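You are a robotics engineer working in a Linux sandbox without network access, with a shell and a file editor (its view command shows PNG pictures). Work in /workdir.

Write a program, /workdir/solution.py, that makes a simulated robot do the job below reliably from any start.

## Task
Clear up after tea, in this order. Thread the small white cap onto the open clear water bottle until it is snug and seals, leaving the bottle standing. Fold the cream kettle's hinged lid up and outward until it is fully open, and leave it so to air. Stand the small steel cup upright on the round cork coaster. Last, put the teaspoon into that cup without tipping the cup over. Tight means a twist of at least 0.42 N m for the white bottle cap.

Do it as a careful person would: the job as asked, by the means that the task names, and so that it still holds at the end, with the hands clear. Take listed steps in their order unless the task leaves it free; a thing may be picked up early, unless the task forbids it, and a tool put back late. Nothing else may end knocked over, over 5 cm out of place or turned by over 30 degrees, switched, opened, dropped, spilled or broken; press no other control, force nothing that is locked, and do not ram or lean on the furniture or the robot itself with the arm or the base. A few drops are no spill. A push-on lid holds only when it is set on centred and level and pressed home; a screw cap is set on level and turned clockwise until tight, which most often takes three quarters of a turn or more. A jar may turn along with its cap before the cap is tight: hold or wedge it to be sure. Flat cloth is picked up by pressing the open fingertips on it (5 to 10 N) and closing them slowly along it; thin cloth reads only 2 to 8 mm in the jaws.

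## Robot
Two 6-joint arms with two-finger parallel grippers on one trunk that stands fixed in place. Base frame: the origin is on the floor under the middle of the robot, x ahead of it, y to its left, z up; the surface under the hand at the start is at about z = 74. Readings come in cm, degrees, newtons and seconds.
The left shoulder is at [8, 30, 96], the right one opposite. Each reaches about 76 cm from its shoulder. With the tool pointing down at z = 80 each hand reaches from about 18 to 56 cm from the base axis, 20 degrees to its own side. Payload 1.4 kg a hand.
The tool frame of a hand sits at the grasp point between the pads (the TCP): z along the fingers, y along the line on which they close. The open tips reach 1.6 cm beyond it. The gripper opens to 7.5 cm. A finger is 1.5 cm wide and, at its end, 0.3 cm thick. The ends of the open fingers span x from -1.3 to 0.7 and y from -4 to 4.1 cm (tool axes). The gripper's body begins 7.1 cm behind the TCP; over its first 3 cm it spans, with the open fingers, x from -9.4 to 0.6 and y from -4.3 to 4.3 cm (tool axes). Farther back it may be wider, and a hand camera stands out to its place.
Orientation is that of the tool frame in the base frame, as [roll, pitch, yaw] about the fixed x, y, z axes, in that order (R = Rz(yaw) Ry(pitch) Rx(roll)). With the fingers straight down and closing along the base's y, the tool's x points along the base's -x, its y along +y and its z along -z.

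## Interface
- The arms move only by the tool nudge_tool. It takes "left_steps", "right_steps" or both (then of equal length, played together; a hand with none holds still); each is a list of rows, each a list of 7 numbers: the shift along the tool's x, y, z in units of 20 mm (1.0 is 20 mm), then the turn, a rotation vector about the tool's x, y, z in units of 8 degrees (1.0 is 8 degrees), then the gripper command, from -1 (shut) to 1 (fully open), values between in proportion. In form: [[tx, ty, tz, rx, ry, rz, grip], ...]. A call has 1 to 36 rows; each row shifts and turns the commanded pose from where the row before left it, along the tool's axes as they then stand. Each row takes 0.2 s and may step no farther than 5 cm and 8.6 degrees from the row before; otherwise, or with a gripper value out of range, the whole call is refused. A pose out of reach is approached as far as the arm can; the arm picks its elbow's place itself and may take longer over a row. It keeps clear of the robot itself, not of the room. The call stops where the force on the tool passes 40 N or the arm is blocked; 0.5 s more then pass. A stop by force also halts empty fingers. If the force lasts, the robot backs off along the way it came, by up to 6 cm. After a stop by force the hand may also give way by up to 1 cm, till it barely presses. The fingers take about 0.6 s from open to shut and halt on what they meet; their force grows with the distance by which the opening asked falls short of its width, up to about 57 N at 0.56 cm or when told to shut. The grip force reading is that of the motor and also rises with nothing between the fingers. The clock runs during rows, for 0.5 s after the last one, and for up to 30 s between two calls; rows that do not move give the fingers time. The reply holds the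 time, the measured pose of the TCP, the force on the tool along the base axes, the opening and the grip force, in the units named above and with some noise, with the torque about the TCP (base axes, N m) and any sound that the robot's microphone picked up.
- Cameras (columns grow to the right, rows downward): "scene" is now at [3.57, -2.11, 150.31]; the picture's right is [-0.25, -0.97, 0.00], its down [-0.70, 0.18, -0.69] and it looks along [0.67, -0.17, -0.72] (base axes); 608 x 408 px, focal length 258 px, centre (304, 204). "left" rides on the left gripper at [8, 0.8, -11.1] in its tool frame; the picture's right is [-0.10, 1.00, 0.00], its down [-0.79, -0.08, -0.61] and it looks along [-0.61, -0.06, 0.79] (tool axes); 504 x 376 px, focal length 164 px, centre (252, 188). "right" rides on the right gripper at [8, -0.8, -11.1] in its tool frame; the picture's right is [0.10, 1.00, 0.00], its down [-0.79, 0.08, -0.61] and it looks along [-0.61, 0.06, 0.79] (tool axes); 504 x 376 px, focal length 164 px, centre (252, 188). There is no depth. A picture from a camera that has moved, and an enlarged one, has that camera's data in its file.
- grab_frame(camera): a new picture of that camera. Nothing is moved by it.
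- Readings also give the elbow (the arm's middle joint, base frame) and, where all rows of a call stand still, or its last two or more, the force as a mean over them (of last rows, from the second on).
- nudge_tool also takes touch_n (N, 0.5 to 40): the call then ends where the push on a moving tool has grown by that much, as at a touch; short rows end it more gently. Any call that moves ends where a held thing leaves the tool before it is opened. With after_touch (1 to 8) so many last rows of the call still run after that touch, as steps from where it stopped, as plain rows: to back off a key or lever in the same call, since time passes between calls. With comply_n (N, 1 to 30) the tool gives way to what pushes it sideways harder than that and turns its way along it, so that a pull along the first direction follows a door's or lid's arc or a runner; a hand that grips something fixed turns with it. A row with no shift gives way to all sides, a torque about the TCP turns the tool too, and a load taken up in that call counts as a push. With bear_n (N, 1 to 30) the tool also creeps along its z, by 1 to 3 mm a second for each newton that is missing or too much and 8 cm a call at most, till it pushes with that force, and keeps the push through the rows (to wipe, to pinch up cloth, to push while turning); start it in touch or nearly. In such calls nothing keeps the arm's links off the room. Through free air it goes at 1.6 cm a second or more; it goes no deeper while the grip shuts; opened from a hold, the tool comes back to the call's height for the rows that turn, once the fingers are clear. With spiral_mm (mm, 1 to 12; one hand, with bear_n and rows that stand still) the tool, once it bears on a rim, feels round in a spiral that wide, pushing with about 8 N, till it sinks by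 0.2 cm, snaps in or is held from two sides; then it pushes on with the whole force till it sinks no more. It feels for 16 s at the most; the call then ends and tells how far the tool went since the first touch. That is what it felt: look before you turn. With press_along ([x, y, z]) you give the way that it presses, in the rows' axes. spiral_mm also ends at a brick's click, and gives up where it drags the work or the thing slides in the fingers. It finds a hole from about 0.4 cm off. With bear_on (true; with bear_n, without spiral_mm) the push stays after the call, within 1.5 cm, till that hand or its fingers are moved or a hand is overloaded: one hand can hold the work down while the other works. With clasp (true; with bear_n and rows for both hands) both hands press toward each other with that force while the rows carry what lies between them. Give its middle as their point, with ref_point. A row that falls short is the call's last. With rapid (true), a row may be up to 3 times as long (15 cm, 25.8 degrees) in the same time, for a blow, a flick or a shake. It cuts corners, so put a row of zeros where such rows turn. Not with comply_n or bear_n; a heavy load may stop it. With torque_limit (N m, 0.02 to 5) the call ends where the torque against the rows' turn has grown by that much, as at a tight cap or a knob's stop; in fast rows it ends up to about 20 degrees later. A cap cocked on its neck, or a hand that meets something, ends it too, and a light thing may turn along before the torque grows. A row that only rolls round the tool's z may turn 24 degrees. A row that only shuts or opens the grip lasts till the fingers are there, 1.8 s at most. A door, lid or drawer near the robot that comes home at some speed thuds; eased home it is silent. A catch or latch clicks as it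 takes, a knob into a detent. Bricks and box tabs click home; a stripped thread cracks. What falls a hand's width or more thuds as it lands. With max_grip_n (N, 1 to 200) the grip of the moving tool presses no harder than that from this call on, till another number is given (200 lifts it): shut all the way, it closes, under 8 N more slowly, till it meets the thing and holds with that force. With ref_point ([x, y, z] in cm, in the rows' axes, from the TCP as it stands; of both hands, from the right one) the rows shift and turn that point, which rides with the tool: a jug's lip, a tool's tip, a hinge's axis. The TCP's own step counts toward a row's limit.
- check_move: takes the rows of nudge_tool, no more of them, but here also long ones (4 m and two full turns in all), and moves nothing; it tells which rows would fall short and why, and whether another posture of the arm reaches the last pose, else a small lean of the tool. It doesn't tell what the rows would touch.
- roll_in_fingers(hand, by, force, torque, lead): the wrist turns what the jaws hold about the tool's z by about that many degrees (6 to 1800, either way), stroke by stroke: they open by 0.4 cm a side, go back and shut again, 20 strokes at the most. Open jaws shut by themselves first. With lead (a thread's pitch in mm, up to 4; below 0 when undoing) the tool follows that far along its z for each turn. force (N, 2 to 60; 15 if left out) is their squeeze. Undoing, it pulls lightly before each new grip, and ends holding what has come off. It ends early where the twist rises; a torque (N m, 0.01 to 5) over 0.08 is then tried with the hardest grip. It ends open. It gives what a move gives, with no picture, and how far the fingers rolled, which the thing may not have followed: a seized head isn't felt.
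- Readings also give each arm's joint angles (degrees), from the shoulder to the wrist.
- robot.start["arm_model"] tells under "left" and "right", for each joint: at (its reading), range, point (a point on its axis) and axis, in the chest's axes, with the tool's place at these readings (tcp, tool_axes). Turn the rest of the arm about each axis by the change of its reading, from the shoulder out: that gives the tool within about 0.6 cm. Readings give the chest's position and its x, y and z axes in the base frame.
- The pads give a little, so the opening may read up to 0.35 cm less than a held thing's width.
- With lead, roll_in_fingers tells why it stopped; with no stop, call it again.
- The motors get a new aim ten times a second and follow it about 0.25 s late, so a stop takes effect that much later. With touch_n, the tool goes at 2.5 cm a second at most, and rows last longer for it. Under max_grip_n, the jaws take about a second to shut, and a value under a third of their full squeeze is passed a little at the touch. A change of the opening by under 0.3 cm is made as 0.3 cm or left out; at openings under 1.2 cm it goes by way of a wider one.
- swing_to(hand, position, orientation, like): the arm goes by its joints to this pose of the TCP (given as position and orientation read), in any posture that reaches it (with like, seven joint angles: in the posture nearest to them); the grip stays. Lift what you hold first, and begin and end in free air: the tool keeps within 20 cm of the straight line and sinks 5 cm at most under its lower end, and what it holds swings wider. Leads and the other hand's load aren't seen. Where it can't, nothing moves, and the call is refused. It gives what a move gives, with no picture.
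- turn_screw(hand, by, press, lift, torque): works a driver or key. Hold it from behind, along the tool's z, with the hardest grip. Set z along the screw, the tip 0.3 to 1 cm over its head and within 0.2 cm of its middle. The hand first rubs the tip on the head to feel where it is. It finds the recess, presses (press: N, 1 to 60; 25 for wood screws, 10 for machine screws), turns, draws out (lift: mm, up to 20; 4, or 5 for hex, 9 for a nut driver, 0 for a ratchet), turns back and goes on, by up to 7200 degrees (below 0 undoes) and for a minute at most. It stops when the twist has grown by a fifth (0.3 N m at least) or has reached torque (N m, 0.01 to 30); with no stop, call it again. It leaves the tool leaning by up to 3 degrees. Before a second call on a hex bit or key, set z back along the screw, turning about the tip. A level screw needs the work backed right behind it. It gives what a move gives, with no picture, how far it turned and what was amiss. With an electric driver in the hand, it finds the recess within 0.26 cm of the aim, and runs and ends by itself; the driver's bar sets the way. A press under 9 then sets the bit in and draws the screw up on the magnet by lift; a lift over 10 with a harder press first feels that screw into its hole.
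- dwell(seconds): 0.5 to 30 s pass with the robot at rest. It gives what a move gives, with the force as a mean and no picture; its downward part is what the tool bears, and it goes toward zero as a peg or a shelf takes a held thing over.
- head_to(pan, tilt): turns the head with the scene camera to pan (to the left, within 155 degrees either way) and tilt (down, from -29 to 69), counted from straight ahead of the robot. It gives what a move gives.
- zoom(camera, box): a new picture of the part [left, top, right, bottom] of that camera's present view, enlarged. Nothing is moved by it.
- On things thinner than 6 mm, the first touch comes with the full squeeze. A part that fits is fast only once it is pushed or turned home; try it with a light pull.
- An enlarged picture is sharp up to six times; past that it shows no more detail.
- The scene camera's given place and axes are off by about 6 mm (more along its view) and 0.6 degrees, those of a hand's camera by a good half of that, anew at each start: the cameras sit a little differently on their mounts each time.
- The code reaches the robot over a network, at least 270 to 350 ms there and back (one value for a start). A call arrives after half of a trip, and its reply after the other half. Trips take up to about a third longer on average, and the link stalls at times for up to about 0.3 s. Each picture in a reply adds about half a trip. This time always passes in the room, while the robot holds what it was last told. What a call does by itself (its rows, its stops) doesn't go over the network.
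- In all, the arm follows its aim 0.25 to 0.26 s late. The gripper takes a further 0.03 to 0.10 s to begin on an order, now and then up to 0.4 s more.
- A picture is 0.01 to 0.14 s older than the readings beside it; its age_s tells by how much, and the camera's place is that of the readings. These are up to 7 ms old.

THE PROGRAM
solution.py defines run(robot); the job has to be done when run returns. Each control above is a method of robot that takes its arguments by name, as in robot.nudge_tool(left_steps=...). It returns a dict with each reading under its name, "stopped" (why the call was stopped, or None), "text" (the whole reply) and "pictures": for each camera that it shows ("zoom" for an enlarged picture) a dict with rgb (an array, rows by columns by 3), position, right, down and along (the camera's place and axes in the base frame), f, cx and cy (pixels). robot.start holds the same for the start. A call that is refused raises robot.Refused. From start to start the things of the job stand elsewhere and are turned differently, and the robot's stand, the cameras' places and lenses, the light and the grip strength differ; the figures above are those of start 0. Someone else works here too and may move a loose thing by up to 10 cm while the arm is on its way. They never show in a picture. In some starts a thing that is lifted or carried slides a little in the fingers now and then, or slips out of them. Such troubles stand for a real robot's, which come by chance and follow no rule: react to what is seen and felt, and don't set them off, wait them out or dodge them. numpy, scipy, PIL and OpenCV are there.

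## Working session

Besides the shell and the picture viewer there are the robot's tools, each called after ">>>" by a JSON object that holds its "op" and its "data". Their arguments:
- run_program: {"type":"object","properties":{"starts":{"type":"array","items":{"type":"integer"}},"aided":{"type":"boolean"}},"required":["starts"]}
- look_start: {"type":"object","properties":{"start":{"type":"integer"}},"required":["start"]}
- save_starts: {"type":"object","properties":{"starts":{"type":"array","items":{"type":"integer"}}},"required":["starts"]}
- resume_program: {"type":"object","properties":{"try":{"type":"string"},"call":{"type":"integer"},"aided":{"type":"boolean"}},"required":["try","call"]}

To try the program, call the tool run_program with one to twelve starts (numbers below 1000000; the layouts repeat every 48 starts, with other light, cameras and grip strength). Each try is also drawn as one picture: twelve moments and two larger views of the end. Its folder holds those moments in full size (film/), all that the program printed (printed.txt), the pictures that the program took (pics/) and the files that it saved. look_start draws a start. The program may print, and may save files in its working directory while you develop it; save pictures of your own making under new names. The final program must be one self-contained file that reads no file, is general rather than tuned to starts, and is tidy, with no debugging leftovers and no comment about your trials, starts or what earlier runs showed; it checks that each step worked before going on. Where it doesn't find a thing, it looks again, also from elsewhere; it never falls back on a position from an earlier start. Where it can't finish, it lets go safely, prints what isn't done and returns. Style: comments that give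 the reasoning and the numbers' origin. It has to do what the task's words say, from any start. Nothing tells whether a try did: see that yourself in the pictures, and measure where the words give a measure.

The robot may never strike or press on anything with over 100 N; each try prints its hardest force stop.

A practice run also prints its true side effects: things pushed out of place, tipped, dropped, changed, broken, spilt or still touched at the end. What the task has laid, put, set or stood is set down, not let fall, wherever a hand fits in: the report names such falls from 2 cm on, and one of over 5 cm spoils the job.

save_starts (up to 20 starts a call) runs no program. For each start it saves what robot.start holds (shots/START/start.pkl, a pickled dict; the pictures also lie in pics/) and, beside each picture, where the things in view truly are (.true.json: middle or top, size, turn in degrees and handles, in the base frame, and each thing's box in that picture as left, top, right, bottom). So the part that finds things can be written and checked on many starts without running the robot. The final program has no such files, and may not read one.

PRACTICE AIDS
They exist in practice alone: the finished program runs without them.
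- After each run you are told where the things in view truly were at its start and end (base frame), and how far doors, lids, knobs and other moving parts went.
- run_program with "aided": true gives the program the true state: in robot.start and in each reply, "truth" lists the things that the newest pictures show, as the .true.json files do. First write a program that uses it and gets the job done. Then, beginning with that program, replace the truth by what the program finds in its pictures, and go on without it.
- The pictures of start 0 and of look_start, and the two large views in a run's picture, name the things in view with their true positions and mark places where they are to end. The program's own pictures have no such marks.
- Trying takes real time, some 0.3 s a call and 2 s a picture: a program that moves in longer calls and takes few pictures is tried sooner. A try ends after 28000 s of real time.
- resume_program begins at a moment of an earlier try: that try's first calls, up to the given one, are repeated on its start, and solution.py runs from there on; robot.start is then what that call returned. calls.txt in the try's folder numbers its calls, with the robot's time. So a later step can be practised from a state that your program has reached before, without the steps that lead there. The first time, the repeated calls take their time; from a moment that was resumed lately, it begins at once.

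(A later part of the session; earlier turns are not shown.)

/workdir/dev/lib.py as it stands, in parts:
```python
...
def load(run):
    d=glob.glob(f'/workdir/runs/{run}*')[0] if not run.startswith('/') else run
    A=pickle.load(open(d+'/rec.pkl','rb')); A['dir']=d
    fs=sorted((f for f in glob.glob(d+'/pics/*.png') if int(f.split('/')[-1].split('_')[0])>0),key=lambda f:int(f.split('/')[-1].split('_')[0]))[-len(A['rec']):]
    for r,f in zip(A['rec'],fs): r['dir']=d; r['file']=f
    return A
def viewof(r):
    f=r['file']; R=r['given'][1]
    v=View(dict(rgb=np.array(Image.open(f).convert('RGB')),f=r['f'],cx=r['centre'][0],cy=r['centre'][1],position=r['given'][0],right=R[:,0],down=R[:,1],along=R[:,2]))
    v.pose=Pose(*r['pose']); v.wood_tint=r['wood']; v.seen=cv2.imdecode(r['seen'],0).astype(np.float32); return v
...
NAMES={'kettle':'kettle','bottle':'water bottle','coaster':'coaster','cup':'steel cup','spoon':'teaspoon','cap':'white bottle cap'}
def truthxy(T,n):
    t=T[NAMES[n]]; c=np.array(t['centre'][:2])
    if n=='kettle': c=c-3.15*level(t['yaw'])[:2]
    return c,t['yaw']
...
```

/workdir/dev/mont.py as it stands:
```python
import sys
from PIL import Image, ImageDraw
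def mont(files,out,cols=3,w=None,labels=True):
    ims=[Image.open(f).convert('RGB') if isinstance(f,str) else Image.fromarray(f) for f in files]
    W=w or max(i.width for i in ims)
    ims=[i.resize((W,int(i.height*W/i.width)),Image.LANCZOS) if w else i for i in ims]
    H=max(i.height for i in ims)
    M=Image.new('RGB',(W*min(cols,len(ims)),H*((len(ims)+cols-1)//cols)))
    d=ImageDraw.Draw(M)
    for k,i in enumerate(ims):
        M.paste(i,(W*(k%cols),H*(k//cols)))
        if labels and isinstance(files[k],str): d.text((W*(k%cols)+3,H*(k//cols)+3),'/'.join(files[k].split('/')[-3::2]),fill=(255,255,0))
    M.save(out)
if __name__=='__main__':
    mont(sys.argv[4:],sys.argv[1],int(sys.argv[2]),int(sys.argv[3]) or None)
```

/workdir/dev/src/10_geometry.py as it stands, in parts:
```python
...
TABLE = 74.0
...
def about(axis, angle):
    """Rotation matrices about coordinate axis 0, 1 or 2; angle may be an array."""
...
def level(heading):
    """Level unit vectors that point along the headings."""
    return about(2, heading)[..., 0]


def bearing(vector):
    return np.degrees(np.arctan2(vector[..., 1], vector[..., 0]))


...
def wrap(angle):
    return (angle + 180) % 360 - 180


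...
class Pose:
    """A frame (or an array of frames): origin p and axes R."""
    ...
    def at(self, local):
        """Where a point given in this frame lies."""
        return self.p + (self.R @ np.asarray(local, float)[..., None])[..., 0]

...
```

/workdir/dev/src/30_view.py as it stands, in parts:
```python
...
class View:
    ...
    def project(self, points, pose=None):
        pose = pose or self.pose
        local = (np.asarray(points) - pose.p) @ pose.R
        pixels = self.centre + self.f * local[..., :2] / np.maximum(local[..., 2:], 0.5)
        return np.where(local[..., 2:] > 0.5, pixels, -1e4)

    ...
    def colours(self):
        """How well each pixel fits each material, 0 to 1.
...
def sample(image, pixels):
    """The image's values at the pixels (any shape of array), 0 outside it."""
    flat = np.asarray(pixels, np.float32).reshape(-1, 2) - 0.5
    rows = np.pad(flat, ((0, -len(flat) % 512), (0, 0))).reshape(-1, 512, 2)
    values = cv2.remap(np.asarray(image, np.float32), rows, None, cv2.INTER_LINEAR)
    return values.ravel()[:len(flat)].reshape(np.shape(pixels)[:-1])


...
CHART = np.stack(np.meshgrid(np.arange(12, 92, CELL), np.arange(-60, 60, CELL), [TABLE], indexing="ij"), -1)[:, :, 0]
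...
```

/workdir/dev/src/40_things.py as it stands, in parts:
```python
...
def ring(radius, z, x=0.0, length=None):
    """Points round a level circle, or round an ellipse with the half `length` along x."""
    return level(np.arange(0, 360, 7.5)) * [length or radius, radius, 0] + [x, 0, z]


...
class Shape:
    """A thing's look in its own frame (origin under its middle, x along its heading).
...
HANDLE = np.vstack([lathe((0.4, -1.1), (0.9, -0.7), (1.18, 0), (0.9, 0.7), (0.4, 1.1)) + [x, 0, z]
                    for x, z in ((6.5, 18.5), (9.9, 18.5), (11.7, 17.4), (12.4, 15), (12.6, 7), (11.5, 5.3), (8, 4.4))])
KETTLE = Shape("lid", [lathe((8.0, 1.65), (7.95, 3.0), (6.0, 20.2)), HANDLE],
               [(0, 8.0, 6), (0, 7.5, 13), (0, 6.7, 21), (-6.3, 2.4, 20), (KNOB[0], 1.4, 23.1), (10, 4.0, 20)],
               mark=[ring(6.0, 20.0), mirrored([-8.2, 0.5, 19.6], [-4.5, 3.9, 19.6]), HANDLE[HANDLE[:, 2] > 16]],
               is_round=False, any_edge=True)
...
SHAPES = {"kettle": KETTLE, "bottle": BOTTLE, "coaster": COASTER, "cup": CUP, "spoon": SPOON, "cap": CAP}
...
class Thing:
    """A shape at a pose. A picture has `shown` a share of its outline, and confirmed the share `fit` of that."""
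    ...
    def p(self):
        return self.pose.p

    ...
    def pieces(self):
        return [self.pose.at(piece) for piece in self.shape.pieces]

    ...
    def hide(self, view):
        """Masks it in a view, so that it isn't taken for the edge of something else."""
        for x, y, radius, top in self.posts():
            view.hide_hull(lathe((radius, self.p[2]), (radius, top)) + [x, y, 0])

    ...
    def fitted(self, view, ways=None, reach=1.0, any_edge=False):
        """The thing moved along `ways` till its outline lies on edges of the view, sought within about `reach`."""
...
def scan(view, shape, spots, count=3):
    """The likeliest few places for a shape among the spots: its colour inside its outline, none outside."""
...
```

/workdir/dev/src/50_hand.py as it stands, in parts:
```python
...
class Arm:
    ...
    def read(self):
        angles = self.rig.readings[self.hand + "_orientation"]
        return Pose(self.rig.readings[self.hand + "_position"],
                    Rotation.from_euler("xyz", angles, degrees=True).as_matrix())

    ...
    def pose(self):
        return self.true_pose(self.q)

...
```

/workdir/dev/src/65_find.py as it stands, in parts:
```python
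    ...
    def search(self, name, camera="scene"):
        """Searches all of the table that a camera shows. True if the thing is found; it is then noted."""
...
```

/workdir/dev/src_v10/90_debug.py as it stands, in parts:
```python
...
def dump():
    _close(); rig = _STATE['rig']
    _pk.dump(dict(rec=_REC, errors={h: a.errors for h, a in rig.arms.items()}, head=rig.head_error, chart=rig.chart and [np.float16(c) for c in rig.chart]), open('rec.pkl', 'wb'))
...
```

```bash
cd /workdir && grep "kettle scene" runs/052_start165/log.txt | head -5; cat dev/pick.py | head -30; python3 - <<'E'
import sys; sys.path.insert(0,'dev')
from lib import *
A=load('052_start165')
for r in A['rec']:
    if r.get('name')=='kettle': print(r['n'],r['by'][:4],r['note'],r['thing'][0],bearing(r['thing'][1][:,0]).round(1),'guess',r['guess'][0],bearing(r['guess'][1][:,0]).round(1))
E
```

```text
spot kettle scene [64.63  8.08 74.  ] 0.71 0.92 
spot kettle scene [64.62  8.08 74.  ] 0.71 0.92 
spot kettle scene [64.62  8.08 74.  ] 0.71 0.92 
again kettle scene [64.62  8.08 74.  ] [64.65  8.06 74.  ] 0.67 0.25 
spot kettle scene [64.65  7.83 74.  ] 0.65 0.2 
"""pick.py 'run:expr' ... : montage of pictures for which expr (on r, by, cam, n) holds"""
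exec(open('/workdir/dev/lib.py').read())
ims=[]
for arg in sys.argv[1:]:
    run,expr=arg.split(':',1); A=load(run)
    for r in A['rec']:
        if eval(expr,dict(r=r,by=r['by'],cam=r['cam'],n=r['n'],zoom=r['zoom'])):
            im=np.array(Image.open(r['file']).convert('RGB'))
            im=(im*(0.6+0.4*cv2.imdecode(r['seen'],0))[...,None]).astype(np.uint8)
            if 'draw' in r:
                for x in r['draw'][0]: cv2.circle(im,(int(x[0]),int(x[1])),1,(0,255,0),-1)
                for x in r['draw'][1]: cv2.circle(im,(int(x[0]),int(x[1])),1,(0,120,255),-1)
            im=cv2.resize(im,(456,320),interpolation=cv2.INTER_AREA)
            cv2.putText(im,f"{run[-7:]} {r['n']} {r['cam']} {r.get('note','')}",(3,14),0,0.45,(255,255,0),1); ims.append(im)
mont(ims[:16],'/workdir/dev/v.png',4,456); print(len(ims))
38 ['close_up', 'look', 'search', 'spot'] 0.25 1.00 [39.4   3.81 74.  ] -10.9 guess [39.5  4.  74. ] -17.4
39 ['close_up', 'look', 'search', 'spot'] 0.12 1.00 [76.76  1.2  74.  ] 10.1 guess [77.5  1.5 74. ] 13.3
40 ['close_up', 'look', 'search', 'spot'] 0.14 1.00 [38.81  9.34 74.  ] 36.6 guess [39.  9. 74.] 38.3
44 ['close_up', 'look', 'search', 'spot'] 0.67 0.94 [64.62  8.01 74.  ] -61.9 guess [64.5 10.  74. ] -67.7
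45 ['close_up', 'look', 'search', 'spot'] 0.05 0.90 [65.04 13.02 74.  ] 45.6 guess [64.5 14.  74. ] 44.9
46 ['close_up', 'look', 'search', 'spot'] 0.63 0.94 [64.63  8.01 74.  ] -43.9 guess [66.5  7.5 74. ] -50.7
51 ['close_up', 'look', 'search', 'spot'] 0.72 1.00 [64.43  8.04 74.  ] 84.0 guess [65.5 10.  74. ] 83.6
63 ['close_up', 'look', 'spot', 'survey'] 0.71 0.92 [64.63  8.08 74.  ] 79.7 guess [64.43  8.04 74.  ] 84.0
199 ['close_up', 'look', 'spot', 'survey'] 0.71 0.92 [64.62  8.08 74.  ] 80.8 guess [64.63  8.08 74.  ] 79.7
205 ['close_up', 'look', 'spot', 'open_kettle'] 0.71 0.92 [64.62  8.08 74.  ] 77.1 guess [64.62  8.08 74.  ] 80.8
209 ['close_up', 'look', 'look_again', 'lift_lid'] 0.67 0.25 [64.65  8.06 74.  ] 77.1 guess [64.62  8.08 74.  ] 77.1
248 ['close_up', 'look', 'spot', 'survey'] 0.65 0.20 [64.65  7.83 74.  ] 82.9 guess [64.65  8.06 74.  ] 77.1
261 ['close_up', 'look', 'spot', 'survey'] 0.72 0.92 [64.58  7.84 74.  ] 76.0 guess [64.65  8.06 74.  ] 77.1
267 ['close_up', 'look', 'spot', 'open_kettle'] 0.75 0.91 [64.58  7.84 74.  ] 72.4 guess [64.58  7.84 74.  ] 76.0
271 ['close_up', 'look', 'look_again', 'lift_lid'] 0.70 0.27 [64.6   7.83 74.  ] 72.4 guess [64.58  7.84 74.  ] 72.4
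333 ['close_up', 'look', 'spot', 'survey'] 0.89 0.90 [64.58  7.57 74.  ] 72.4 guess [64.6   7.83 74.  ] 72.4
339 ['close_up', 'look', 'spot', 'open_kettle'] 0.51 0.91 [64.59  7.57 74.  ] 73.4 guess [64.58  7.57 74.  ] 72.4
341 ['close_up', 'look', 'search', 'spot'] 0.71 0.91 [64.59  7.57 74.  ] 52.5 guess [63.   7.5 74. ] 49.3
349 ['close_up', 'look', 'spot', 'survey'] 0.90 0.90 [64.57  7.57 74.  ] 52.5 guess [64.59  7.57 74.  ] 52.5
385 ['close_up', 'look', 'spot', 'survey'] 0.90 0.90 [64.58  7.58 74.  ] 52.5 guess [64.57  7.57 74.  ] 52.5
414 ['close_up', 'look', 'spot', 'survey'] 0.90 0.84 [64.56  7.57 74.  ] 52.5 guess [64.58  7.58 74.  ] 52.5
```

```bash
cd /workdir && python3 dev/pick.py "052_start165:n in (37,38,43,44,50,51,63,341)" && head -12 runs/052_start165/log.txt | cut -c1-100; grep -v "^  #" runs/052_start165/log.txt | head -8
```

```text
8
  #1 2.2 l n=7 [39.82 30.04 97.86] F [-3.2, 0.4, -2.8] T [-0.02, -0.07, -0.06] g 7.5 0.0  
  #2 4.5 l n=7 [27.04 38.03 96.98] F [5.9, 0.9, 2.5] T [-0.05, 0.06, 0.06] g 7.5 0.0  
  #3 6.8 r n=7 [ 39.67 -30.1   97.87] F [-2.9, -0.1, -2.1] T [-0.04, -0.1, -0.02] g 7.5 0.0  
  #4 9.1 r n=7 [ 26.94 -38.01  97.  ] F [4.7, -1.3, 2.1] T [0.03, 0.02, -0.06] g 7.5 0.0  
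  #10 15.7 l n=8 [35.78 24.06 97.93] F [-2.5, 0.7, -1.5] T [-0.02, -0.06, -0.05] g 7.5 0.0  
  #12 19.9 l n=13 [ 44.93  22.08 101.05] F [0.4, 1.4, -1.0] T [-0.03, 0.05, -0.01] g 7.5 0.1  
  #14 23.6 l n=11 [ 43.01   1.97 100.08] F [-7.0, 6.4, -4.4] T [-0.01, -0.05, 0.01] g 7.5 0.0  
  #16 26.4 l n=6 [30.04  3.95 98.01] F [3.6, -7.6, 1.4] T [-0.03, 0.07, 0.04] g 7.5 0.1  
  #18 29.6 l n=8 [33.74 16.24 98.06] F [3.2, -3.8, 1.2] T [0.03, -0.07, 0.06] g 7.5 0.1  
  #20 35.3 l n=21 [26.05 24.07 98.14] F [4.3, -0.1, 2.0] T [0.09, 0.01, -0.05] g 7.5 0.2  
  #22 39.0 l n=10 [26.99 38.05 96.87] F [-5.7, -0.9, -3.8] T [-0.06, -0.06, -0.04] g 7.5 0.1  
  #24 42.1 r n=8 [ 36.   -24.06  97.89] F [-5.1, -0.8, -2.3] T [-0.02, -0.03, 0.05] g 7.5 0.1  
found kettle right [64.43  8.04 74.  ] 0.72 1.0 
found bottle scene [44.73  7.51 74.  ] 0.97 1.0 
found coaster scene [50.44 -3.02 74.  ] 0.97 1.0 
found cup scene [ 59.59 -20.63  74.  ] 1.0 1.0 
found spoon scene [33.91 -6.49 74.  ] 0.98 1.0 
found cap scene [38.86 19.42 74.  ] 1.0 1.0 
spot kettle scene [64.63  8.08 74.  ] 0.71 0.92 
spot bottle scene [44.73  7.51 74.  ] 0.99 1.0 
```

View /workdir/dev/v.png

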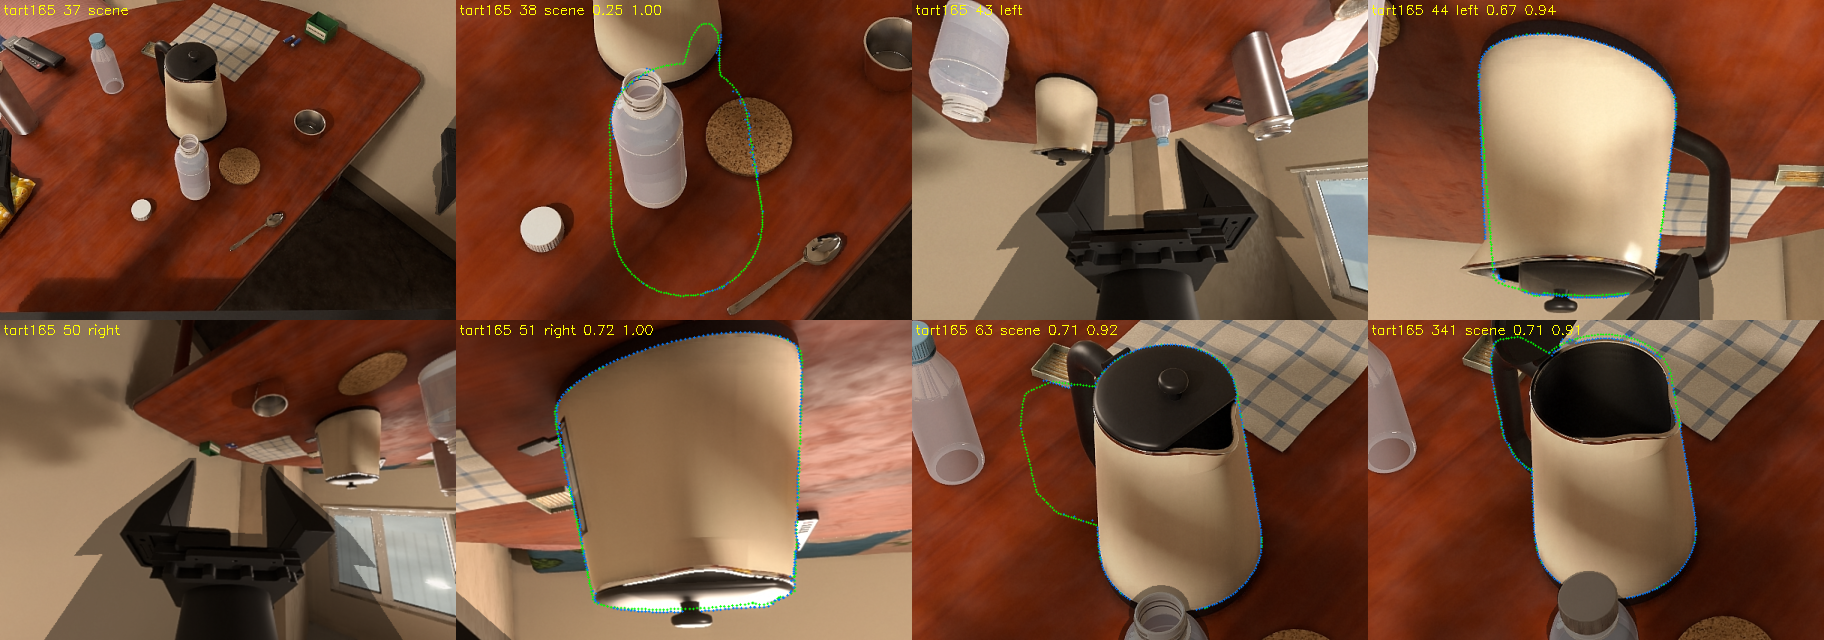

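```bash
cd /workdir && cat dev/src/30_view.py
```

```text
# ---------------------------------------------------------------------------- pictures

# What a hand covers in a picture (tool axes; a finger's y counts outward from its pad).
FINGER_OUTLINE = np.array([[0.5, -0.15, 1.9], [0.5, 0.55, 1.9], [-1.2, -0.15, 1.6], [-5.5, -0.15, -5.0],
                           [0.7, -0.15, -7.0], [0.7, 3.4, -6.5], [0.7, 3.4, -8.5]])
PALM_OUTLINE = np.array([[x, y, z] for x in (0.7, -9.6) for y in (-6.0, 6.0) for z in (-6.9, -14.0)])


class View:
    """A picture with its camera pose (axes: right, down, along)."""

    def __init__(self, picture):
        self.rgb = np.asarray(picture["rgb"])
        self.f = picture["f"]
        self.centre = np.array([picture["cx"], picture["cy"]])
        axes = np.column_stack([picture["right"], picture["down"], picture["along"]])
        self.given = self.pose = Pose(picture["position"], Rotation.from_matrix(axes).as_matrix())
        self.size = np.array(self.rgb.shape[1::-1])
        self.seen = np.ones(self.rgb.shape[:2], np.float32)  # 0 where the robot is in the way
        # Ratios of the colours don't change in shadow; the 6 tames the grain in dark places.
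        log = np.log(cv2.GaussianBlur(self.rgb.astype(np.float32), (0, 0), 0.7) + 6)
        self.tint = np.dstack([log[..., 0] - log[..., 1], log[..., 1] - log[..., 2], log[..., 1]])
        self.pale = log[..., 2] - log[..., 0]  # every thing of the job is less red than the wood
        reddish = self.tint[(self.tint[..., 0] > 0.6) & (self.tint[..., 2] > 2.8)]
        self.wood_seen = len(reddish) > 5000
        self.wood_tint = np.median(reddish, 0) if self.wood_seen else np.array([0.85, 0.6, 3.7], np.float32)

    def project(self, points, pose=None):
        pose = pose or self.pose
        local = (np.asarray(points) - pose.p) @ pose.R
        pixels = self.centre + self.f * local[..., :2] / np.maximum(local[..., 2:], 0.5)
        return np.where(local[..., 2:] > 0.5, pixels, -1e4)

    def hide_balls(self, middles, radii):
        depth = (middles - self.pose.p) @ self.pose.R[:, 2]
        for pixel, radius, away in zip(self.project(middles), radii, depth):
            if away > 2 * radius and np.abs(pixel).max() < 5000:
                cv2.circle(self.seen, tuple(int(v) for v in pixel), int(1.15 * self.f * radius / away), 0, -1)

    def hide_hull(self, points):
        pixels = self.project(points)
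        pixels = pixels[np.abs(pixels).max(1) < 9000]
        if len(pixels) > 2:
            cv2.fillConvexPoly(self.seen, cv2.convexHull(pixels.astype(np.int32)), 0)

    def hide_hand(self, tool, gap):
        finger = FINGER_OUTLINE + [0, gap / 2, 0]
        for corners in (finger, finger * [1, -1, 1], PALM_OUTLINE):
            self.hide_hull(tool.at(corners))

    def edge_strength(self, pixels, any_edge):
        """How much the picture changes along rows of pixels that lead out of a thing.

        Before the table, only a change toward red counts, which leaves out shadows and glints. With
        `any_edge`, for other backgrounds, each change does, and a strong one little more than a weak one.
        """
        window = np.r_[np.ones(3), 0, -np.ones(3)][None] / 3
        paler, lighter = (cv2.filter2D(sample(image, pixels), -1, window, borderType=cv2.BORDER_REPLICATE)
                          for image in (self.pale, self.tint[..., 2]))
        return 0.4 * np.sqrt(np.hypot(paler, 0.6 * lighter)) if any_edge else paler

    @cached_property
    def colours(self):
        """How well each pixel fits each material, 0 to 1.

        Red, yellow and light are counted from the table's own colour, which takes out the camera's
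        cast. Typical values: cork -0.5, -0.1, 0.8; cream -0.6, -0.3, 0.9; steel -0.7, -0.45, 0.1;
        lid -0.8, -0.5, 0.4; bottle -0.8, -0.55, 1.1; cap -0.8, -0.55, 1.7.
        """
        red, yellow, light = np.moveaxis(self.tint - self.wood_tint, -1, 0)
        wood = ramp(red, -0.45, -0.22)
        grey = ramp(red, -0.4, -0.6) * ramp(yellow, -0.22, -0.38)
        cream = ramp(red, -0.35, -0.5) * ramp(yellow, -0.52, -0.43) * ramp(light, 0.0, 0.4)
        return {"wood": wood, "other": 1 - wood, "grey": grey, "cream": cream, "lid": (1 - wood) * (1 - cream),
                "cork": ramp(red, -0.22, -0.36) * ramp(red, -0.75, -0.62) * ramp(yellow, -0.38, -0.24),
                "dark": grey * ramp(light, 1.3, 0.8),
                "clear": grey * ramp(yellow, -0.35, -0.47) * ramp(light, 0.2, 0.6),
                "white": grey * ramp(light, 0.9, 1.4)}


def sample(image, pixels):
    """The image's values at the pixels (any shape of array), 0 outside it."""
    flat = np.asarray(pixels, np.float32).reshape(-1, 2) - 0.5
    rows = np.pad(flat, ((0, -len(flat) % 512), (0, 0))).reshape(-1, 512, 2)
    values = cv2.remap(np.asarray(image, np.float32), rows, None, cv2.INTER_LINEAR)
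    return values.ravel()[:len(flat)].reshape(np.shape(pixels)[:-1])


def blur(image, sigma):
    return cv2.GaussianBlur(image, (0, 0), sigma)


# The table top as a chart of 2.5 mm cells.
CELL = 0.25
CHART = np.stack(np.meshgrid(np.arange(12, 92, CELL), np.arange(-60, 60, CELL), [TABLE], indexing="ij"), -1)[:, :, 0]


def grain(view, pose=None):
    """The wood grain that a view shows, laid on the chart, and the cells where it shows it."""
    pixels = view.project(CHART, pose)
    bare = cv2.erode((view.colours["wood"] * view.seen > 0.5).astype(np.uint8), np.ones((3, 3), np.uint8))
    shown = (sample(bare, pixels) > 0.99).astype(np.float32)
    light = sample(np.log(view.rgb[..., :2].sum(-1, dtype=np.float32) + 10), pixels)

    def mean(values, sigma):
        return blur(values * shown, sigma) / (blur(shown, sigma) + 1e-4)

    streaks = (mean(light, 0.8) - mean(light, 3.5)) * shown
    return np.clip(streaks / (np.sqrt(mean(streaks ** 2, 6)) + 2e-3), -2.5, 2.5), shown


def match_grain(chart, view, pose, half, reach):
    """Rays of a view's camera and the table points that they show, found by correlating patches of grain."""
    known, known_shown = chart
    streaks, shown = grain(view, pose)
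    box = (2 * half + 1,) * 2
    usable = (cv2.blur(shown, box) > 0.8) & (cv2.blur(known_shown, box) > 0.6)
    edge = half + reach
    rays, points = [], []
    for i, j in np.argwhere(usable[edge:-edge:10, edge:-edge:10]) * 10 + edge:
        fit = cv2.matchTemplate(known[i - edge:i + edge + 1, j - edge:j + edge + 1],
                                streaks[i - half:i + half + 1, j - half:j + half + 1], cv2.TM_CCORR_NORMED)
        a, b = np.unravel_index(fit.argmax(), fit.shape)
        if min(a, b) > 0 and max(a, b) < 2 * reach and fit[a, b] > 0.4:
            tops = [0.5 * (v[0] - v[2]) / min(v[0] - 2 * v[1] + v[2], -1e-6)
                    for v in (fit[a - 1:a + 2, b], fit[a, b - 1:b + 2])]
            rays.append((CHART[i, j] - pose.p) @ pose.R)
            points.append(CHART[i, j] + CELL * np.array([a - reach + tops[0], b - reach + tops[1], 0]))
    return np.reshape(rays, (-1, 3)), np.reshape(points, (-1, 3))


def register(chart, view, rough):
    """A camera's true pose from the grain, with the matches that agree; None if too few do.

    `rough` is for a pose that may be off by several degrees, which is up to 6 cm on the table.
    """
    rounds = [(14, 26, (2.0, 1.0, 0.5))] * rough + [(14, 8, (0.5, 0.2)), (12, 3, (0.1,))]
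    spread = np.array([2, 2, 2, 6, 6, 6]) * (1.0 if rough else 0.25)
    error = np.zeros(6)
    for half, reach, scales in rounds:
        rays, points = match_grain(chart, view, view.pose.corrected(error), half, reach)
        if len(rays) < 25:
            return None

        def misses(e):
            return (on_table(view.pose.corrected(e), rays) - points)[:, :2]

        for scale in scales:
            error = least_squares(lambda e: np.r_[misses(e).ravel(), scale * e / spread], error,
                                  loss="cauchy", f_scale=scale).x
    good = np.linalg.norm(misses(error), axis=1) < 0.15
    if good.sum() < 25 or good.mean() < 0.5:
        return None
    return view.pose.corrected(error), rays[good], points[good]
```

```bash
cd /workdir && cat > dev/t61.py <<'E'
exec(open('/workdir/dev/lib.py').read())
ims=[]
for run in ('052_start165','052_start147'):
    A=load(run); r=[r for r in A['rec'] if 'search' in r['by'] and r['cam']=='scene'][0]; v=viewof(r)
    print(run,v.wood_tint)
    K=Pose([64.6,8.1,74],about(2,45))
    for nm,pts in (('lid',K.at(ring(3.5,20.3,1.0))),('body',K.at(level(np.arange(90,200,5))*7.2+[0,0,10])),('handle',K.at(HANDLE))):
        px=v.project(pts); t=np.array([sample(v.tint[...,k],px) for k in range(3)]).T-v.wood_tint
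        print(nm,np.percentile(t,[10,50,90],axis=0).T.round(2).tolist())
    ims+=[v.rgb]+[np.uint8(np.dstack([v.colours[c]]*3)*255) for c in ('other','cream','lid')]
    spots=CHART[::2,::2].reshape(-1,3); spots=spots[(np.hypot(spots[:,0],spots[:,1])<86)&(np.abs(spots[:,1])<52)]
    for g in scan(v,KETTLE,spots,5): print(g.p,bearing(g.pose.R[:,0]).round(),round(g.fit,2))
mont(ims,'/workdir/dev/v.png',4,456)
E
python3 dev/t61.py
```

```text
052_start165 [0.9  0.69 3.82]
lid [[-0.75, -0.73, -0.69], [-0.53, -0.51, -0.45], [-0.4, -0.15, 0.04]]
body [[-0.71, -0.62, -0.61], [-0.44, -0.32, -0.31], [0.65, 0.73, 1.22]]
handle [[-0.76, -0.69, -0.42], [-0.55, -0.47, -0.37], [-0.67, 0.17, 1.24]]
[39.5  4.  74. ] -17.0 0.43
[77.5  1.5 74. ] 13.0 0.34
[39.  9. 74.] 38.0 0.34
[65.   8.5 74. ] 44.0 0.33
[66. 47. 74.] 97.0 0.33
052_start147 [0.81 0.59 3.85]
lid [[-0.74, -0.73, -0.69], [-0.51, -0.49, -0.45], [-0.41, 0.02, 0.43]]
body [[-0.65, -0.59, -0.56], [-0.35, -0.28, -0.27], [0.68, 0.72, 1.12]]
handle [[-0.77, -0.68, -0.5], [-0.52, -0.43, -0.33], [-0.15, 0.53, 1.59]]
[65.   8.5 74. ] 44.0 0.54
[65.   5.5 74. ] -49.0 0.36
[68.5 11.  74. ] -27.0 0.36
[37.  5. 74.] -22.0 0.35
[65.5 11.5 74. ] 40.0 0.35
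```

View /workdir/dev/v.png

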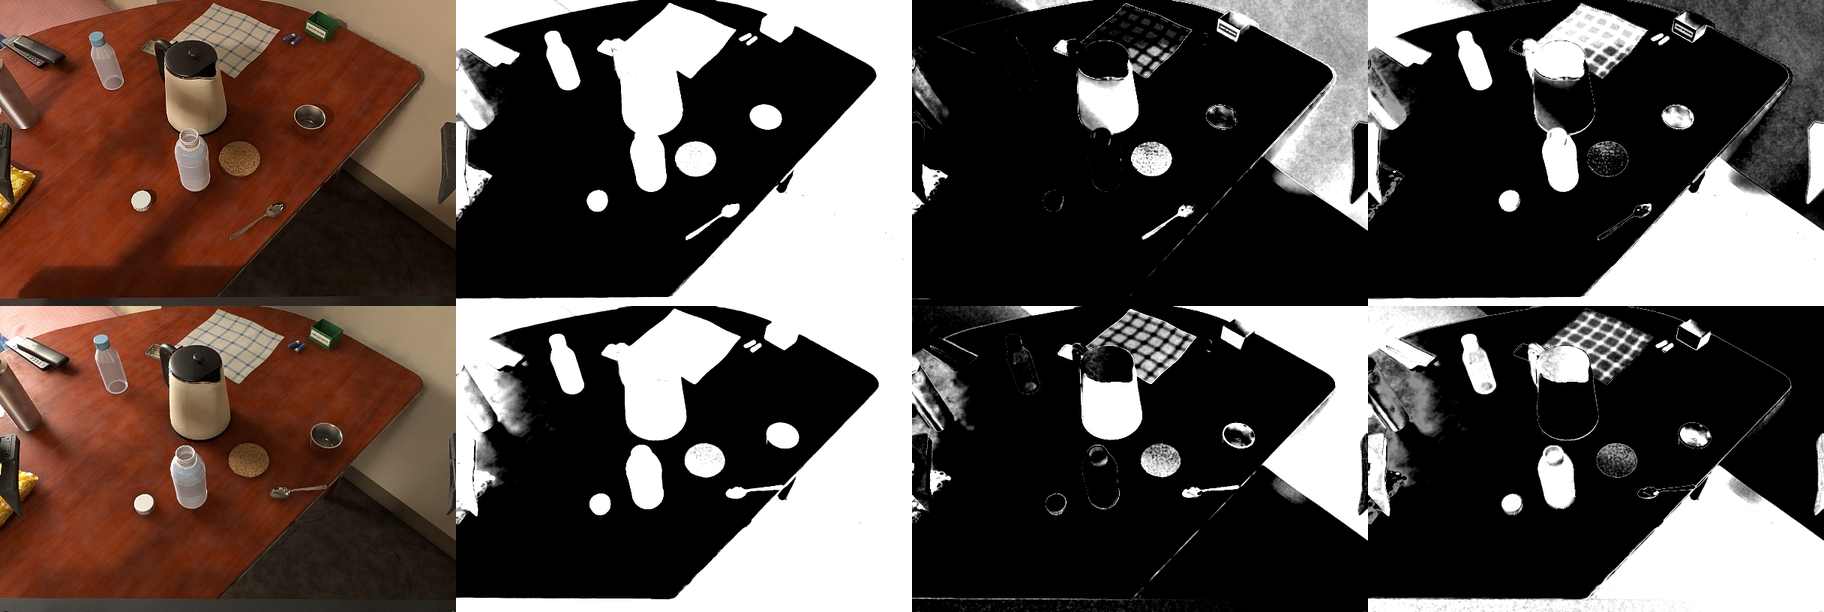

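```bash
cd /workdir && sed -n 30,60p dev/lib.py; ls shots/0 shots/0/pics; python3 -c "
import json,glob
print(open(glob.glob('shots/3/pics/*scene*.true.json')[0]).read()[:900])"; ls runs | wc -l; ls -d runs/0[3-5]*/rec.pkl | wc -l; df -h /workdir | tail -1
```

```text
def truthxy(T,n):
    t=T[NAMES[n]]; c=np.array(t['centre'][:2])
    if n=='kettle': c=c-3.15*level(t['yaw'])[:2]
    return c,t['yaw']
RUNS=['009_start3']+[f'010_start{k}' for k in (49,55,58,60,63,69,76,83)]
shots/0:
pics
start.pkl

shots/0/pics:
000_left.json
000_left.png
000_left.true.json
000_right.json
000_right.png
000_right.true.json
000_scene.json
000_scene.png
000_scene.true.json
{"time_s": 0.0, "things": [{"name": "water bottle", "centre": [41.3, 8.6, 82.9], "size": [6.9, 6.7, 17.9], "yaw": 54.0, "tilt": 0, "foot_top_z": [74.0, 91.9], "box": [200, 183, 239, 234]}, {"name": "kettle lid", "centre": [64.5, 8.1, 93.9], "handles": [[63.4, 6.9, 96.2]], "moves": "turns", "axis": [-0.71, 0.71, 0.0], "pivot": [68.6, 12.2, 93.9], "now": -0.0, "shut_open": [0.0, 82.0], "box": [173, 93, 220, 128]}, {"name": "steel cup", "centre": [55.5, -23.4, 76.6], "size": [7.4, 7.2, 5.2], "yaw": 111.0, "tilt": 0, "foot_top_z": [74.0, 79.2], "box": [309, 136, 335, 164]}, {"name": "coaster", "centre": [51.3, -4.7, 74.3], "size": [10.0, 10.0, 0.6], "yaw": 46.0, "tilt": 0, "foot_top_z": [74.0, 74.6], "box": [249, 167, 283, 197]}, {"name": "teaspoon", "centre": [42.8, -16.1, 74.7], "size": [14.0, 2.9, 1.4], "yaw": 101.0, "tilt": 0, "foot_top_z": [74.0, 75.4], "handles": [[43.2, -18.0, 74.7]],
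155
88
/dev/vda        252G  6.1G   76G   8% /
```

```bash
cd /workdir && cat > dev/mkset.py <<'E'
"""collects the first search picture and first kettle close-up of each recorded start -> dev/set.pkl"""
exec(open('/workdir/dev/lib.py').read())
import re
def truth_of(layout):
    T={}
    for f in glob.glob(f'/workdir/shots/{layout}/pics/*.true.json'):
        for t in json.load(open(f))['things']: T[t['name']]=t
    return T
S={}
for d in sorted(glob.glob('/workdir/runs/0[2-9]*/rec.pkl')):
    d=d[:-8]; m=re.search(r'start(\d+)',d); s=int(m[1])
    if s in S: continue
    try: A=load(d)
    except Exception as e: continue
    R=[r for r in A['rec'] if 'search' in r['by'] and r['cam']=='scene' and 'look' not in r['by'] and 'seen' in r]
    K=[r for r in A['rec'] if r.get('name')=='kettle' and r['cam']=='scene' and 'survey' in r['by']]
    if not R or not K or 'file' not in R[0] or R[0]['n']>45: continue
    S[s]=dict(run=d,search=R[0],kettle=K[0],truth=truth_of(s%48))
pickle.dump(S,open('/workdir/dev/set.pkl','wb')); print(len(S),sorted(S))
E
python3 dev/mkset.py
cat > dev/t62.py <<'E'
exec(open('/workdir/dev/lib.py').read())
S=pickle.load(open('/workdir/dev/set.pkl','rb'))
spots=CHART[::2,::2].reshape(-1,3); spots=spots[(np.hypot(spots[:,0],spots[:,1])<86)&(np.abs(spots[:,1])<52)]
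out={n:[] for n in SHAPES}
for s,D in sorted(S.items()):
    v=viewof(D['search'])
    for n,shape in SHAPES.items():
        if NAMES[n] not in D['truth']: continue
        c,yaw=truthxy(D['truth'],n)
        G=scan(v,shape,spots,6); ok=[k for k,g in enumerate(G) if np.linalg.norm(g.p[:2]-c)<2.2]
        false=max([g.fit for g in G if np.linalg.norm(g.p[:2]-c)>=2.2]+[0])
        out[n].append((round(G[ok[0]].fit,2) if ok else 0,ok[0] if ok else 9,round(false,2),s))
        Thing(shape,Pose([*c,TABLE],about(2,yaw))).hide(v)
for n,o in out.items(): print(n,len(o),'median',np.median([x[0] for x in o]),[tuple(float(y) for y in x) for x in sorted(o)[:7]],'ranks>0:',[(x[3],x[1]) for x in o if x[1]>0])
E
time python3 dev/t62.py
```

```text
60 [0, 1, 2, 3, 4, 5, 6, 7, 8, 9, 10, 11, 12, 13, 14, 15, 16, 17, 18, 19, 20, 21, 22, 23, 24, 25, 26, 27, 28, 29, 30, 31, 32, 33, 34, 35, 51, 55, 64, 66, 67, 69, 96, 98, 104, 106, 108, 114, 145, 147, 149, 153, 156, 157, 162, 165, 168, 173, 175, 210]
Still running in the background as job /tmp/bash_jobs.1000/30068e9e75a5 (pid 6787).
```

```bash
cat /tmp/bash_jobs.1000/30068e9e75a5/stdout /tmp/bash_jobs.1000/30068e9e75a5/stderr
```

```text
60 [0, 1, 2, 3, 4, 5, 6, 7, 8, 9, 10, 11, 12, 13, 14, 15, 16, 17, 18, 19, 20, 21, 22, 23, 24, 25, 26, 27, 28, 29, 30, 31, 32, 33, 34, 35, 51, 55, 64, 66, 67, 69, 96, 98, 104, 106, 108, 114, 145, 147, 149, 153, 156, 157, 162, 165, 168, 173, 175, 210]
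kettle 60 median 0.63 [(0.0, 9.0, 0.59, 168.0), (0.33, 3.0, 0.43, 165.0), (0.46, 0.0, 0.41, 21.0), (0.47, 0.0, 0.37, 69.0), (0.53, 0.0, 0.37, 3.0), (0.53, 0.0, 0.38, 108.0), (0.53, 0.0, 0.42, 2.0)] ranks>0: [(165, 3), (168, 9)]
bottle 60 median 0.97 [(0.82, 0.0, 0.29, 16.0), (0.85, 0.0, 0.29, 210.0), (0.86, 0.0, 0.3, 66.0), (0.86, 0.0, 0.31, 18.0), (0.88, 0.0, 0.33, 34.0), (0.89, 0.0, 0.34, 7.0), (0.89, 0.0, 0.35, 31.0)] ranks>0: []
coaster 60 median 1.0 [(0.75, 0.0, 0.26, 168.0), (0.92, 0.0, 0.36, 13.0), (0.98, 0.0, 0.27, 33.0), (0.98, 0.0, 0.3, 34.0), (0.99, 0.0, 0.3, 7.0), (0.99, 0.0, 0.34, 106.0), (0.99, 0.0, 0.37, 29.0)] ranks>0: []
cup 60 median 0.915 [(0.65, 0.0, 0.55, 66.0), (0.7, 0.0, 0.52, 175.0), (0.72, 0.0, 0.59, 55.0), (0.72, 0.0, 0.66, 7.0), (0.72, 0.0, 0.69, 31.0), (0.75, 0.0, 0.53, 13.0), (0.76, 0.0, 0.49, 162.0)] ranks>0: []
spoon 60 median 0.89 [(0.72, 0.0, 0.51, 51.0), (0.77, 0.0, 0.59, 149.0), (0.78, 0.0, 0.57, 28.0), (0.79, 0.0, 0.49, 21.0), (0.79, 0.0, 0.57, 3.0), (0.79, 0.0, 0.57, 7.0), (0.79, 0.0, 0.67, 20.0)] ranks>0: []
cap 60 median 0.64 [(0.0, 9.0, 0.22, 27.0), (0.0, 9.0, 0.27, 7.0), (0.0, 9.0, 0.32, 9.0), (0.0, 9.0, 0.32, 153.0), (0.0, 9.0, 0.34, 168.0), (0.31, 0.0, 0.17, 34.0), (0.31, 0.0, 0.29, 210.0)] ranks>0: [(7, 9), (9, 9), (27, 9), (96, 1), (153, 9), (168, 9)]

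real	11m6.743s
user	10m53.825s
sys	0m23.377s
```

```bash
cd /workdir && grep -v "^  #" runs/052_start168/log.txt | head -14; grep -h "^found" runs/05[12]*/log.txt runs/049*/log.txt | awk '{print $2,$3}' | sort | uniq -c;  python3 - <<'E'
exec(open('/workdir/dev/lib.py').read())
S=pickle.load(open('/workdir/dev/set.pkl','rb'))
E=[]
for s,D in sorted(S.items()):
    c,yaw=truthxy(D['truth'],'kettle'); r=D['kettle']; E.append((s,*(r['thing'][0][:2]-c),wrap(bearing(r['thing'][1][:,0])-yaw),r['fit']))
E=np.array(E); print(E[np.argsort(-np.hypot(E[:,1],E[:,2]))[:6]]); print(E[np.argsort(-np.abs(E[:,3]))[:8]]); print(np.sort(E[:,4])[:10])
E
```

```text
found kettle scene [72.73 -5.02 74.  ] 0.97 1.0 
found bottle scene [49.26 11.07 74.  ] 1.0 1.0 
found coaster scene [53.71 -0.13 74.  ] 1.0 1.0 
found cup scene [ 52.02 -31.32  74.  ] 1.0 1.0 
found spoon scene [37.45 -3.75 74.  ] 0.93 1.0 
found cap scene [62.49 21.24 74.  ] 1.0 1.0 
spot kettle scene [72.73 -5.02 74.  ] 0.98 1.0 
spot bottle scene [49.26 11.07 74.  ] 1.0 1.0 
spot coaster scene [53.68 -0.15 74.  ] 0.97 1.0 
spot cup scene [ 52.03 -31.33  74.  ] 1.0 1.0 
spot spoon scene [37.44 -3.75 74.  ] 0.94 1.0 
spot cap scene [62.49 21.25 74.  ] 1.0 1.0 
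STEP screw the cap onto the bottle
hold 78.0 91.0 12.7 1.49 -0.82 cap [  0.  25.  40. -85.]
     18 bottle scene
      2 cap left
     16 cap scene
     19 coaster scene
     18 cup scene
      1 kettle right
     18 kettle scene
      1 spoon right
     18 spoon scene
[[168.     2.08  -0.02   0.43   0.98]
 [ 64.     1.45  -0.3    0.1    0.96]
 [ 24.     1.47   0.06  -0.24   0.95]
 [ 15.     1.4   -0.42  -0.12   0.99]
 [ 23.     1.42  -0.1   -0.05   0.99]
 [ 96.     1.17  -0.07   0.08   0.97]]
[[165.     0.25   0.31  34.75   0.71]
 [149.     0.05  -0.56  -0.87   0.98]
 [ 22.    -0.03  -0.63  -0.82   0.92]
 [  5.     0.04  -0.36  -0.8    0.94]
 [ 18.     0.58   0.87   0.78   0.94]
 [  8.     0.15  -0.98  -0.76   0.9 ]
 [ 26.     0.56  -0.65  -0.75   0.94]
 [ 28.    -0.02  -0.1   -0.67   0.88]]
[0.71 0.8  0.84 0.84 0.85 0.86 0.88 0.88 0.89 0.9 ]
```

```bash
cd /workdir && cat > dev/t63.py <<'E'
exec(open('/workdir/dev/lib.py').read())
S=pickle.load(open('/workdir/dev/set.pkl','rb'))
spots=CHART[::2,::2].reshape(-1,3); spots=spots[(np.hypot(spots[:,0],spots[:,1])<86)&(np.abs(spots[:,1])<52)]
body=KETTLE.pieces[0]
V={'cream':Shape('cream',[body],[],inset=1.0),'other':Shape('other',[body],[],inset=1.0)}
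out={n:[] for n in V}; Y=[]
for s,D in sorted(S.items()):
    v=viewof(D['search']); c=D['kettle']['thing'][0][:2]; yaw=truthxy(D['truth'],'kettle')[1]
    for n,shape in V.items():
        G=scan(v,shape,spots[::3],6); d=[np.linalg.norm(g.p[:2]-c) for g in G]; ok=[k for k,x in enumerate(d) if x<3]
        false=max([g.fit for g,x in zip(G,d) if x>=6]+[0])
        out[n].append((round(G[ok[0]].fit,2) if ok else 0,ok[0] if ok else 9,round(false,2),round(d[0],1),s))
    p=np.r_[c,TABLE]; turns=np.arange(0,360,10.)
    fits=[Thing(KETTLE,Pose(p,about(2,t))).fitted(v) for t in turns]
    e=np.array([abs(wrap(bearing(f.pose.R[:,0])-yaw)) for f in fits]); f=np.array([f.fit for f in fits])
    g=scan(v,KETTLE,p[None],1)
    Y.append((s,f[e<4].max() if (e<4).any() else 0,f[e>8].max(),e[e>8][f[e>8].argmax()],wrap(bearing(g[0].pose.R[:,0])-yaw) if g else 999,g[0].fit if g else 0))
for n,o in out.items(): print(n,'median',np.median([x[0] for x in o]),[tuple(float(y) for y in x) for x in sorted(o)[:7]],'ranks>0:',[(x[4],x[1]) for x in o if x[1]>0],'max d',max(x[3] for x in o),'max false',max(x[2] for x in o))
Y=np.array(Y); print(Y[np.argsort(Y[:,1]-Y[:,2])[:10]]); print(Y[np.argsort(-np.abs(Y[:,4]))[:6]])
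E
time python3 dev/t63.py
```

```text
cream median 0.565 [(0.39, 1.0, 0.46, 50.0, 69.0), (0.41, 0.0, 0.39, 0.6, 21.0), (0.42, 0.0, 0.25, 0.2, 168.0), (0.44, 0.0, 0.33, 0.6, 165.0), (0.44, 0.0, 0.39, 1.2, 55.0), (0.46, 0.0, 0.27, 0.4, 210.0), (0.46, 0.0, 0.28, 0.7, 108.0)] ranks>0: [(69, 1)] max d 50.0 max false 0.46
other median 0.69 [(0.43, 0.0, 0.35, 0.7, 69.0), (0.49, 0.0, 0.34, 0.9, 21.0), (0.55, 0.0, 0.34, 0.4, 165.0), (0.55, 0.0, 0.34, 0.7, 51.0), (0.56, 0.0, 0.39, 1.1, 173.0), (0.58, 0.0, 0.41, 0.7, 210.0), (0.58, 0.0, 0.42, 1.3, 19.0)] ranks>0: [] max d 1.3 max false 0.45
[[ 18.     0.78   0.82 175.59  -1.44   0.55]
 [ 69.     0.85   0.88 126.7   -1.71   0.4 ]
 [ 16.     0.58   0.6   11.34  -1.     0.64]
 [ 64.     0.69   0.7   13.26   4.45   0.49]
 [ 33.     0.63   0.64  10.47  -1.02   0.42]
 [173.     0.83   0.85 169.08   0.08   0.57]
 [ 20.     0.81   0.82 157.25   2.21   0.7 ]
 [  7.     0.83   0.83 179.96   1.25   0.64]
 [157.     0.77   0.77 174.12   1.35   0.58]
 [106.     0.9    0.9  161.78   1.68   0.69]]
[[ 64.     0.69   0.7   13.26   4.45   0.49]
 [  8.     0.85   0.82 177.77   3.64   0.48]
 [  6.     0.85   0.79  10.88  -3.35   0.64]
 [  2.     0.9    0.88 177.37  -3.09   0.47]
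 [ 98.     0.95   0.92 163.61   2.82   0.72]
 [ 15.     0.83   0.82 178.5   -2.68   0.69]]
real	0m30.243s
user	0m30.076s
sys	0m0.676s
```

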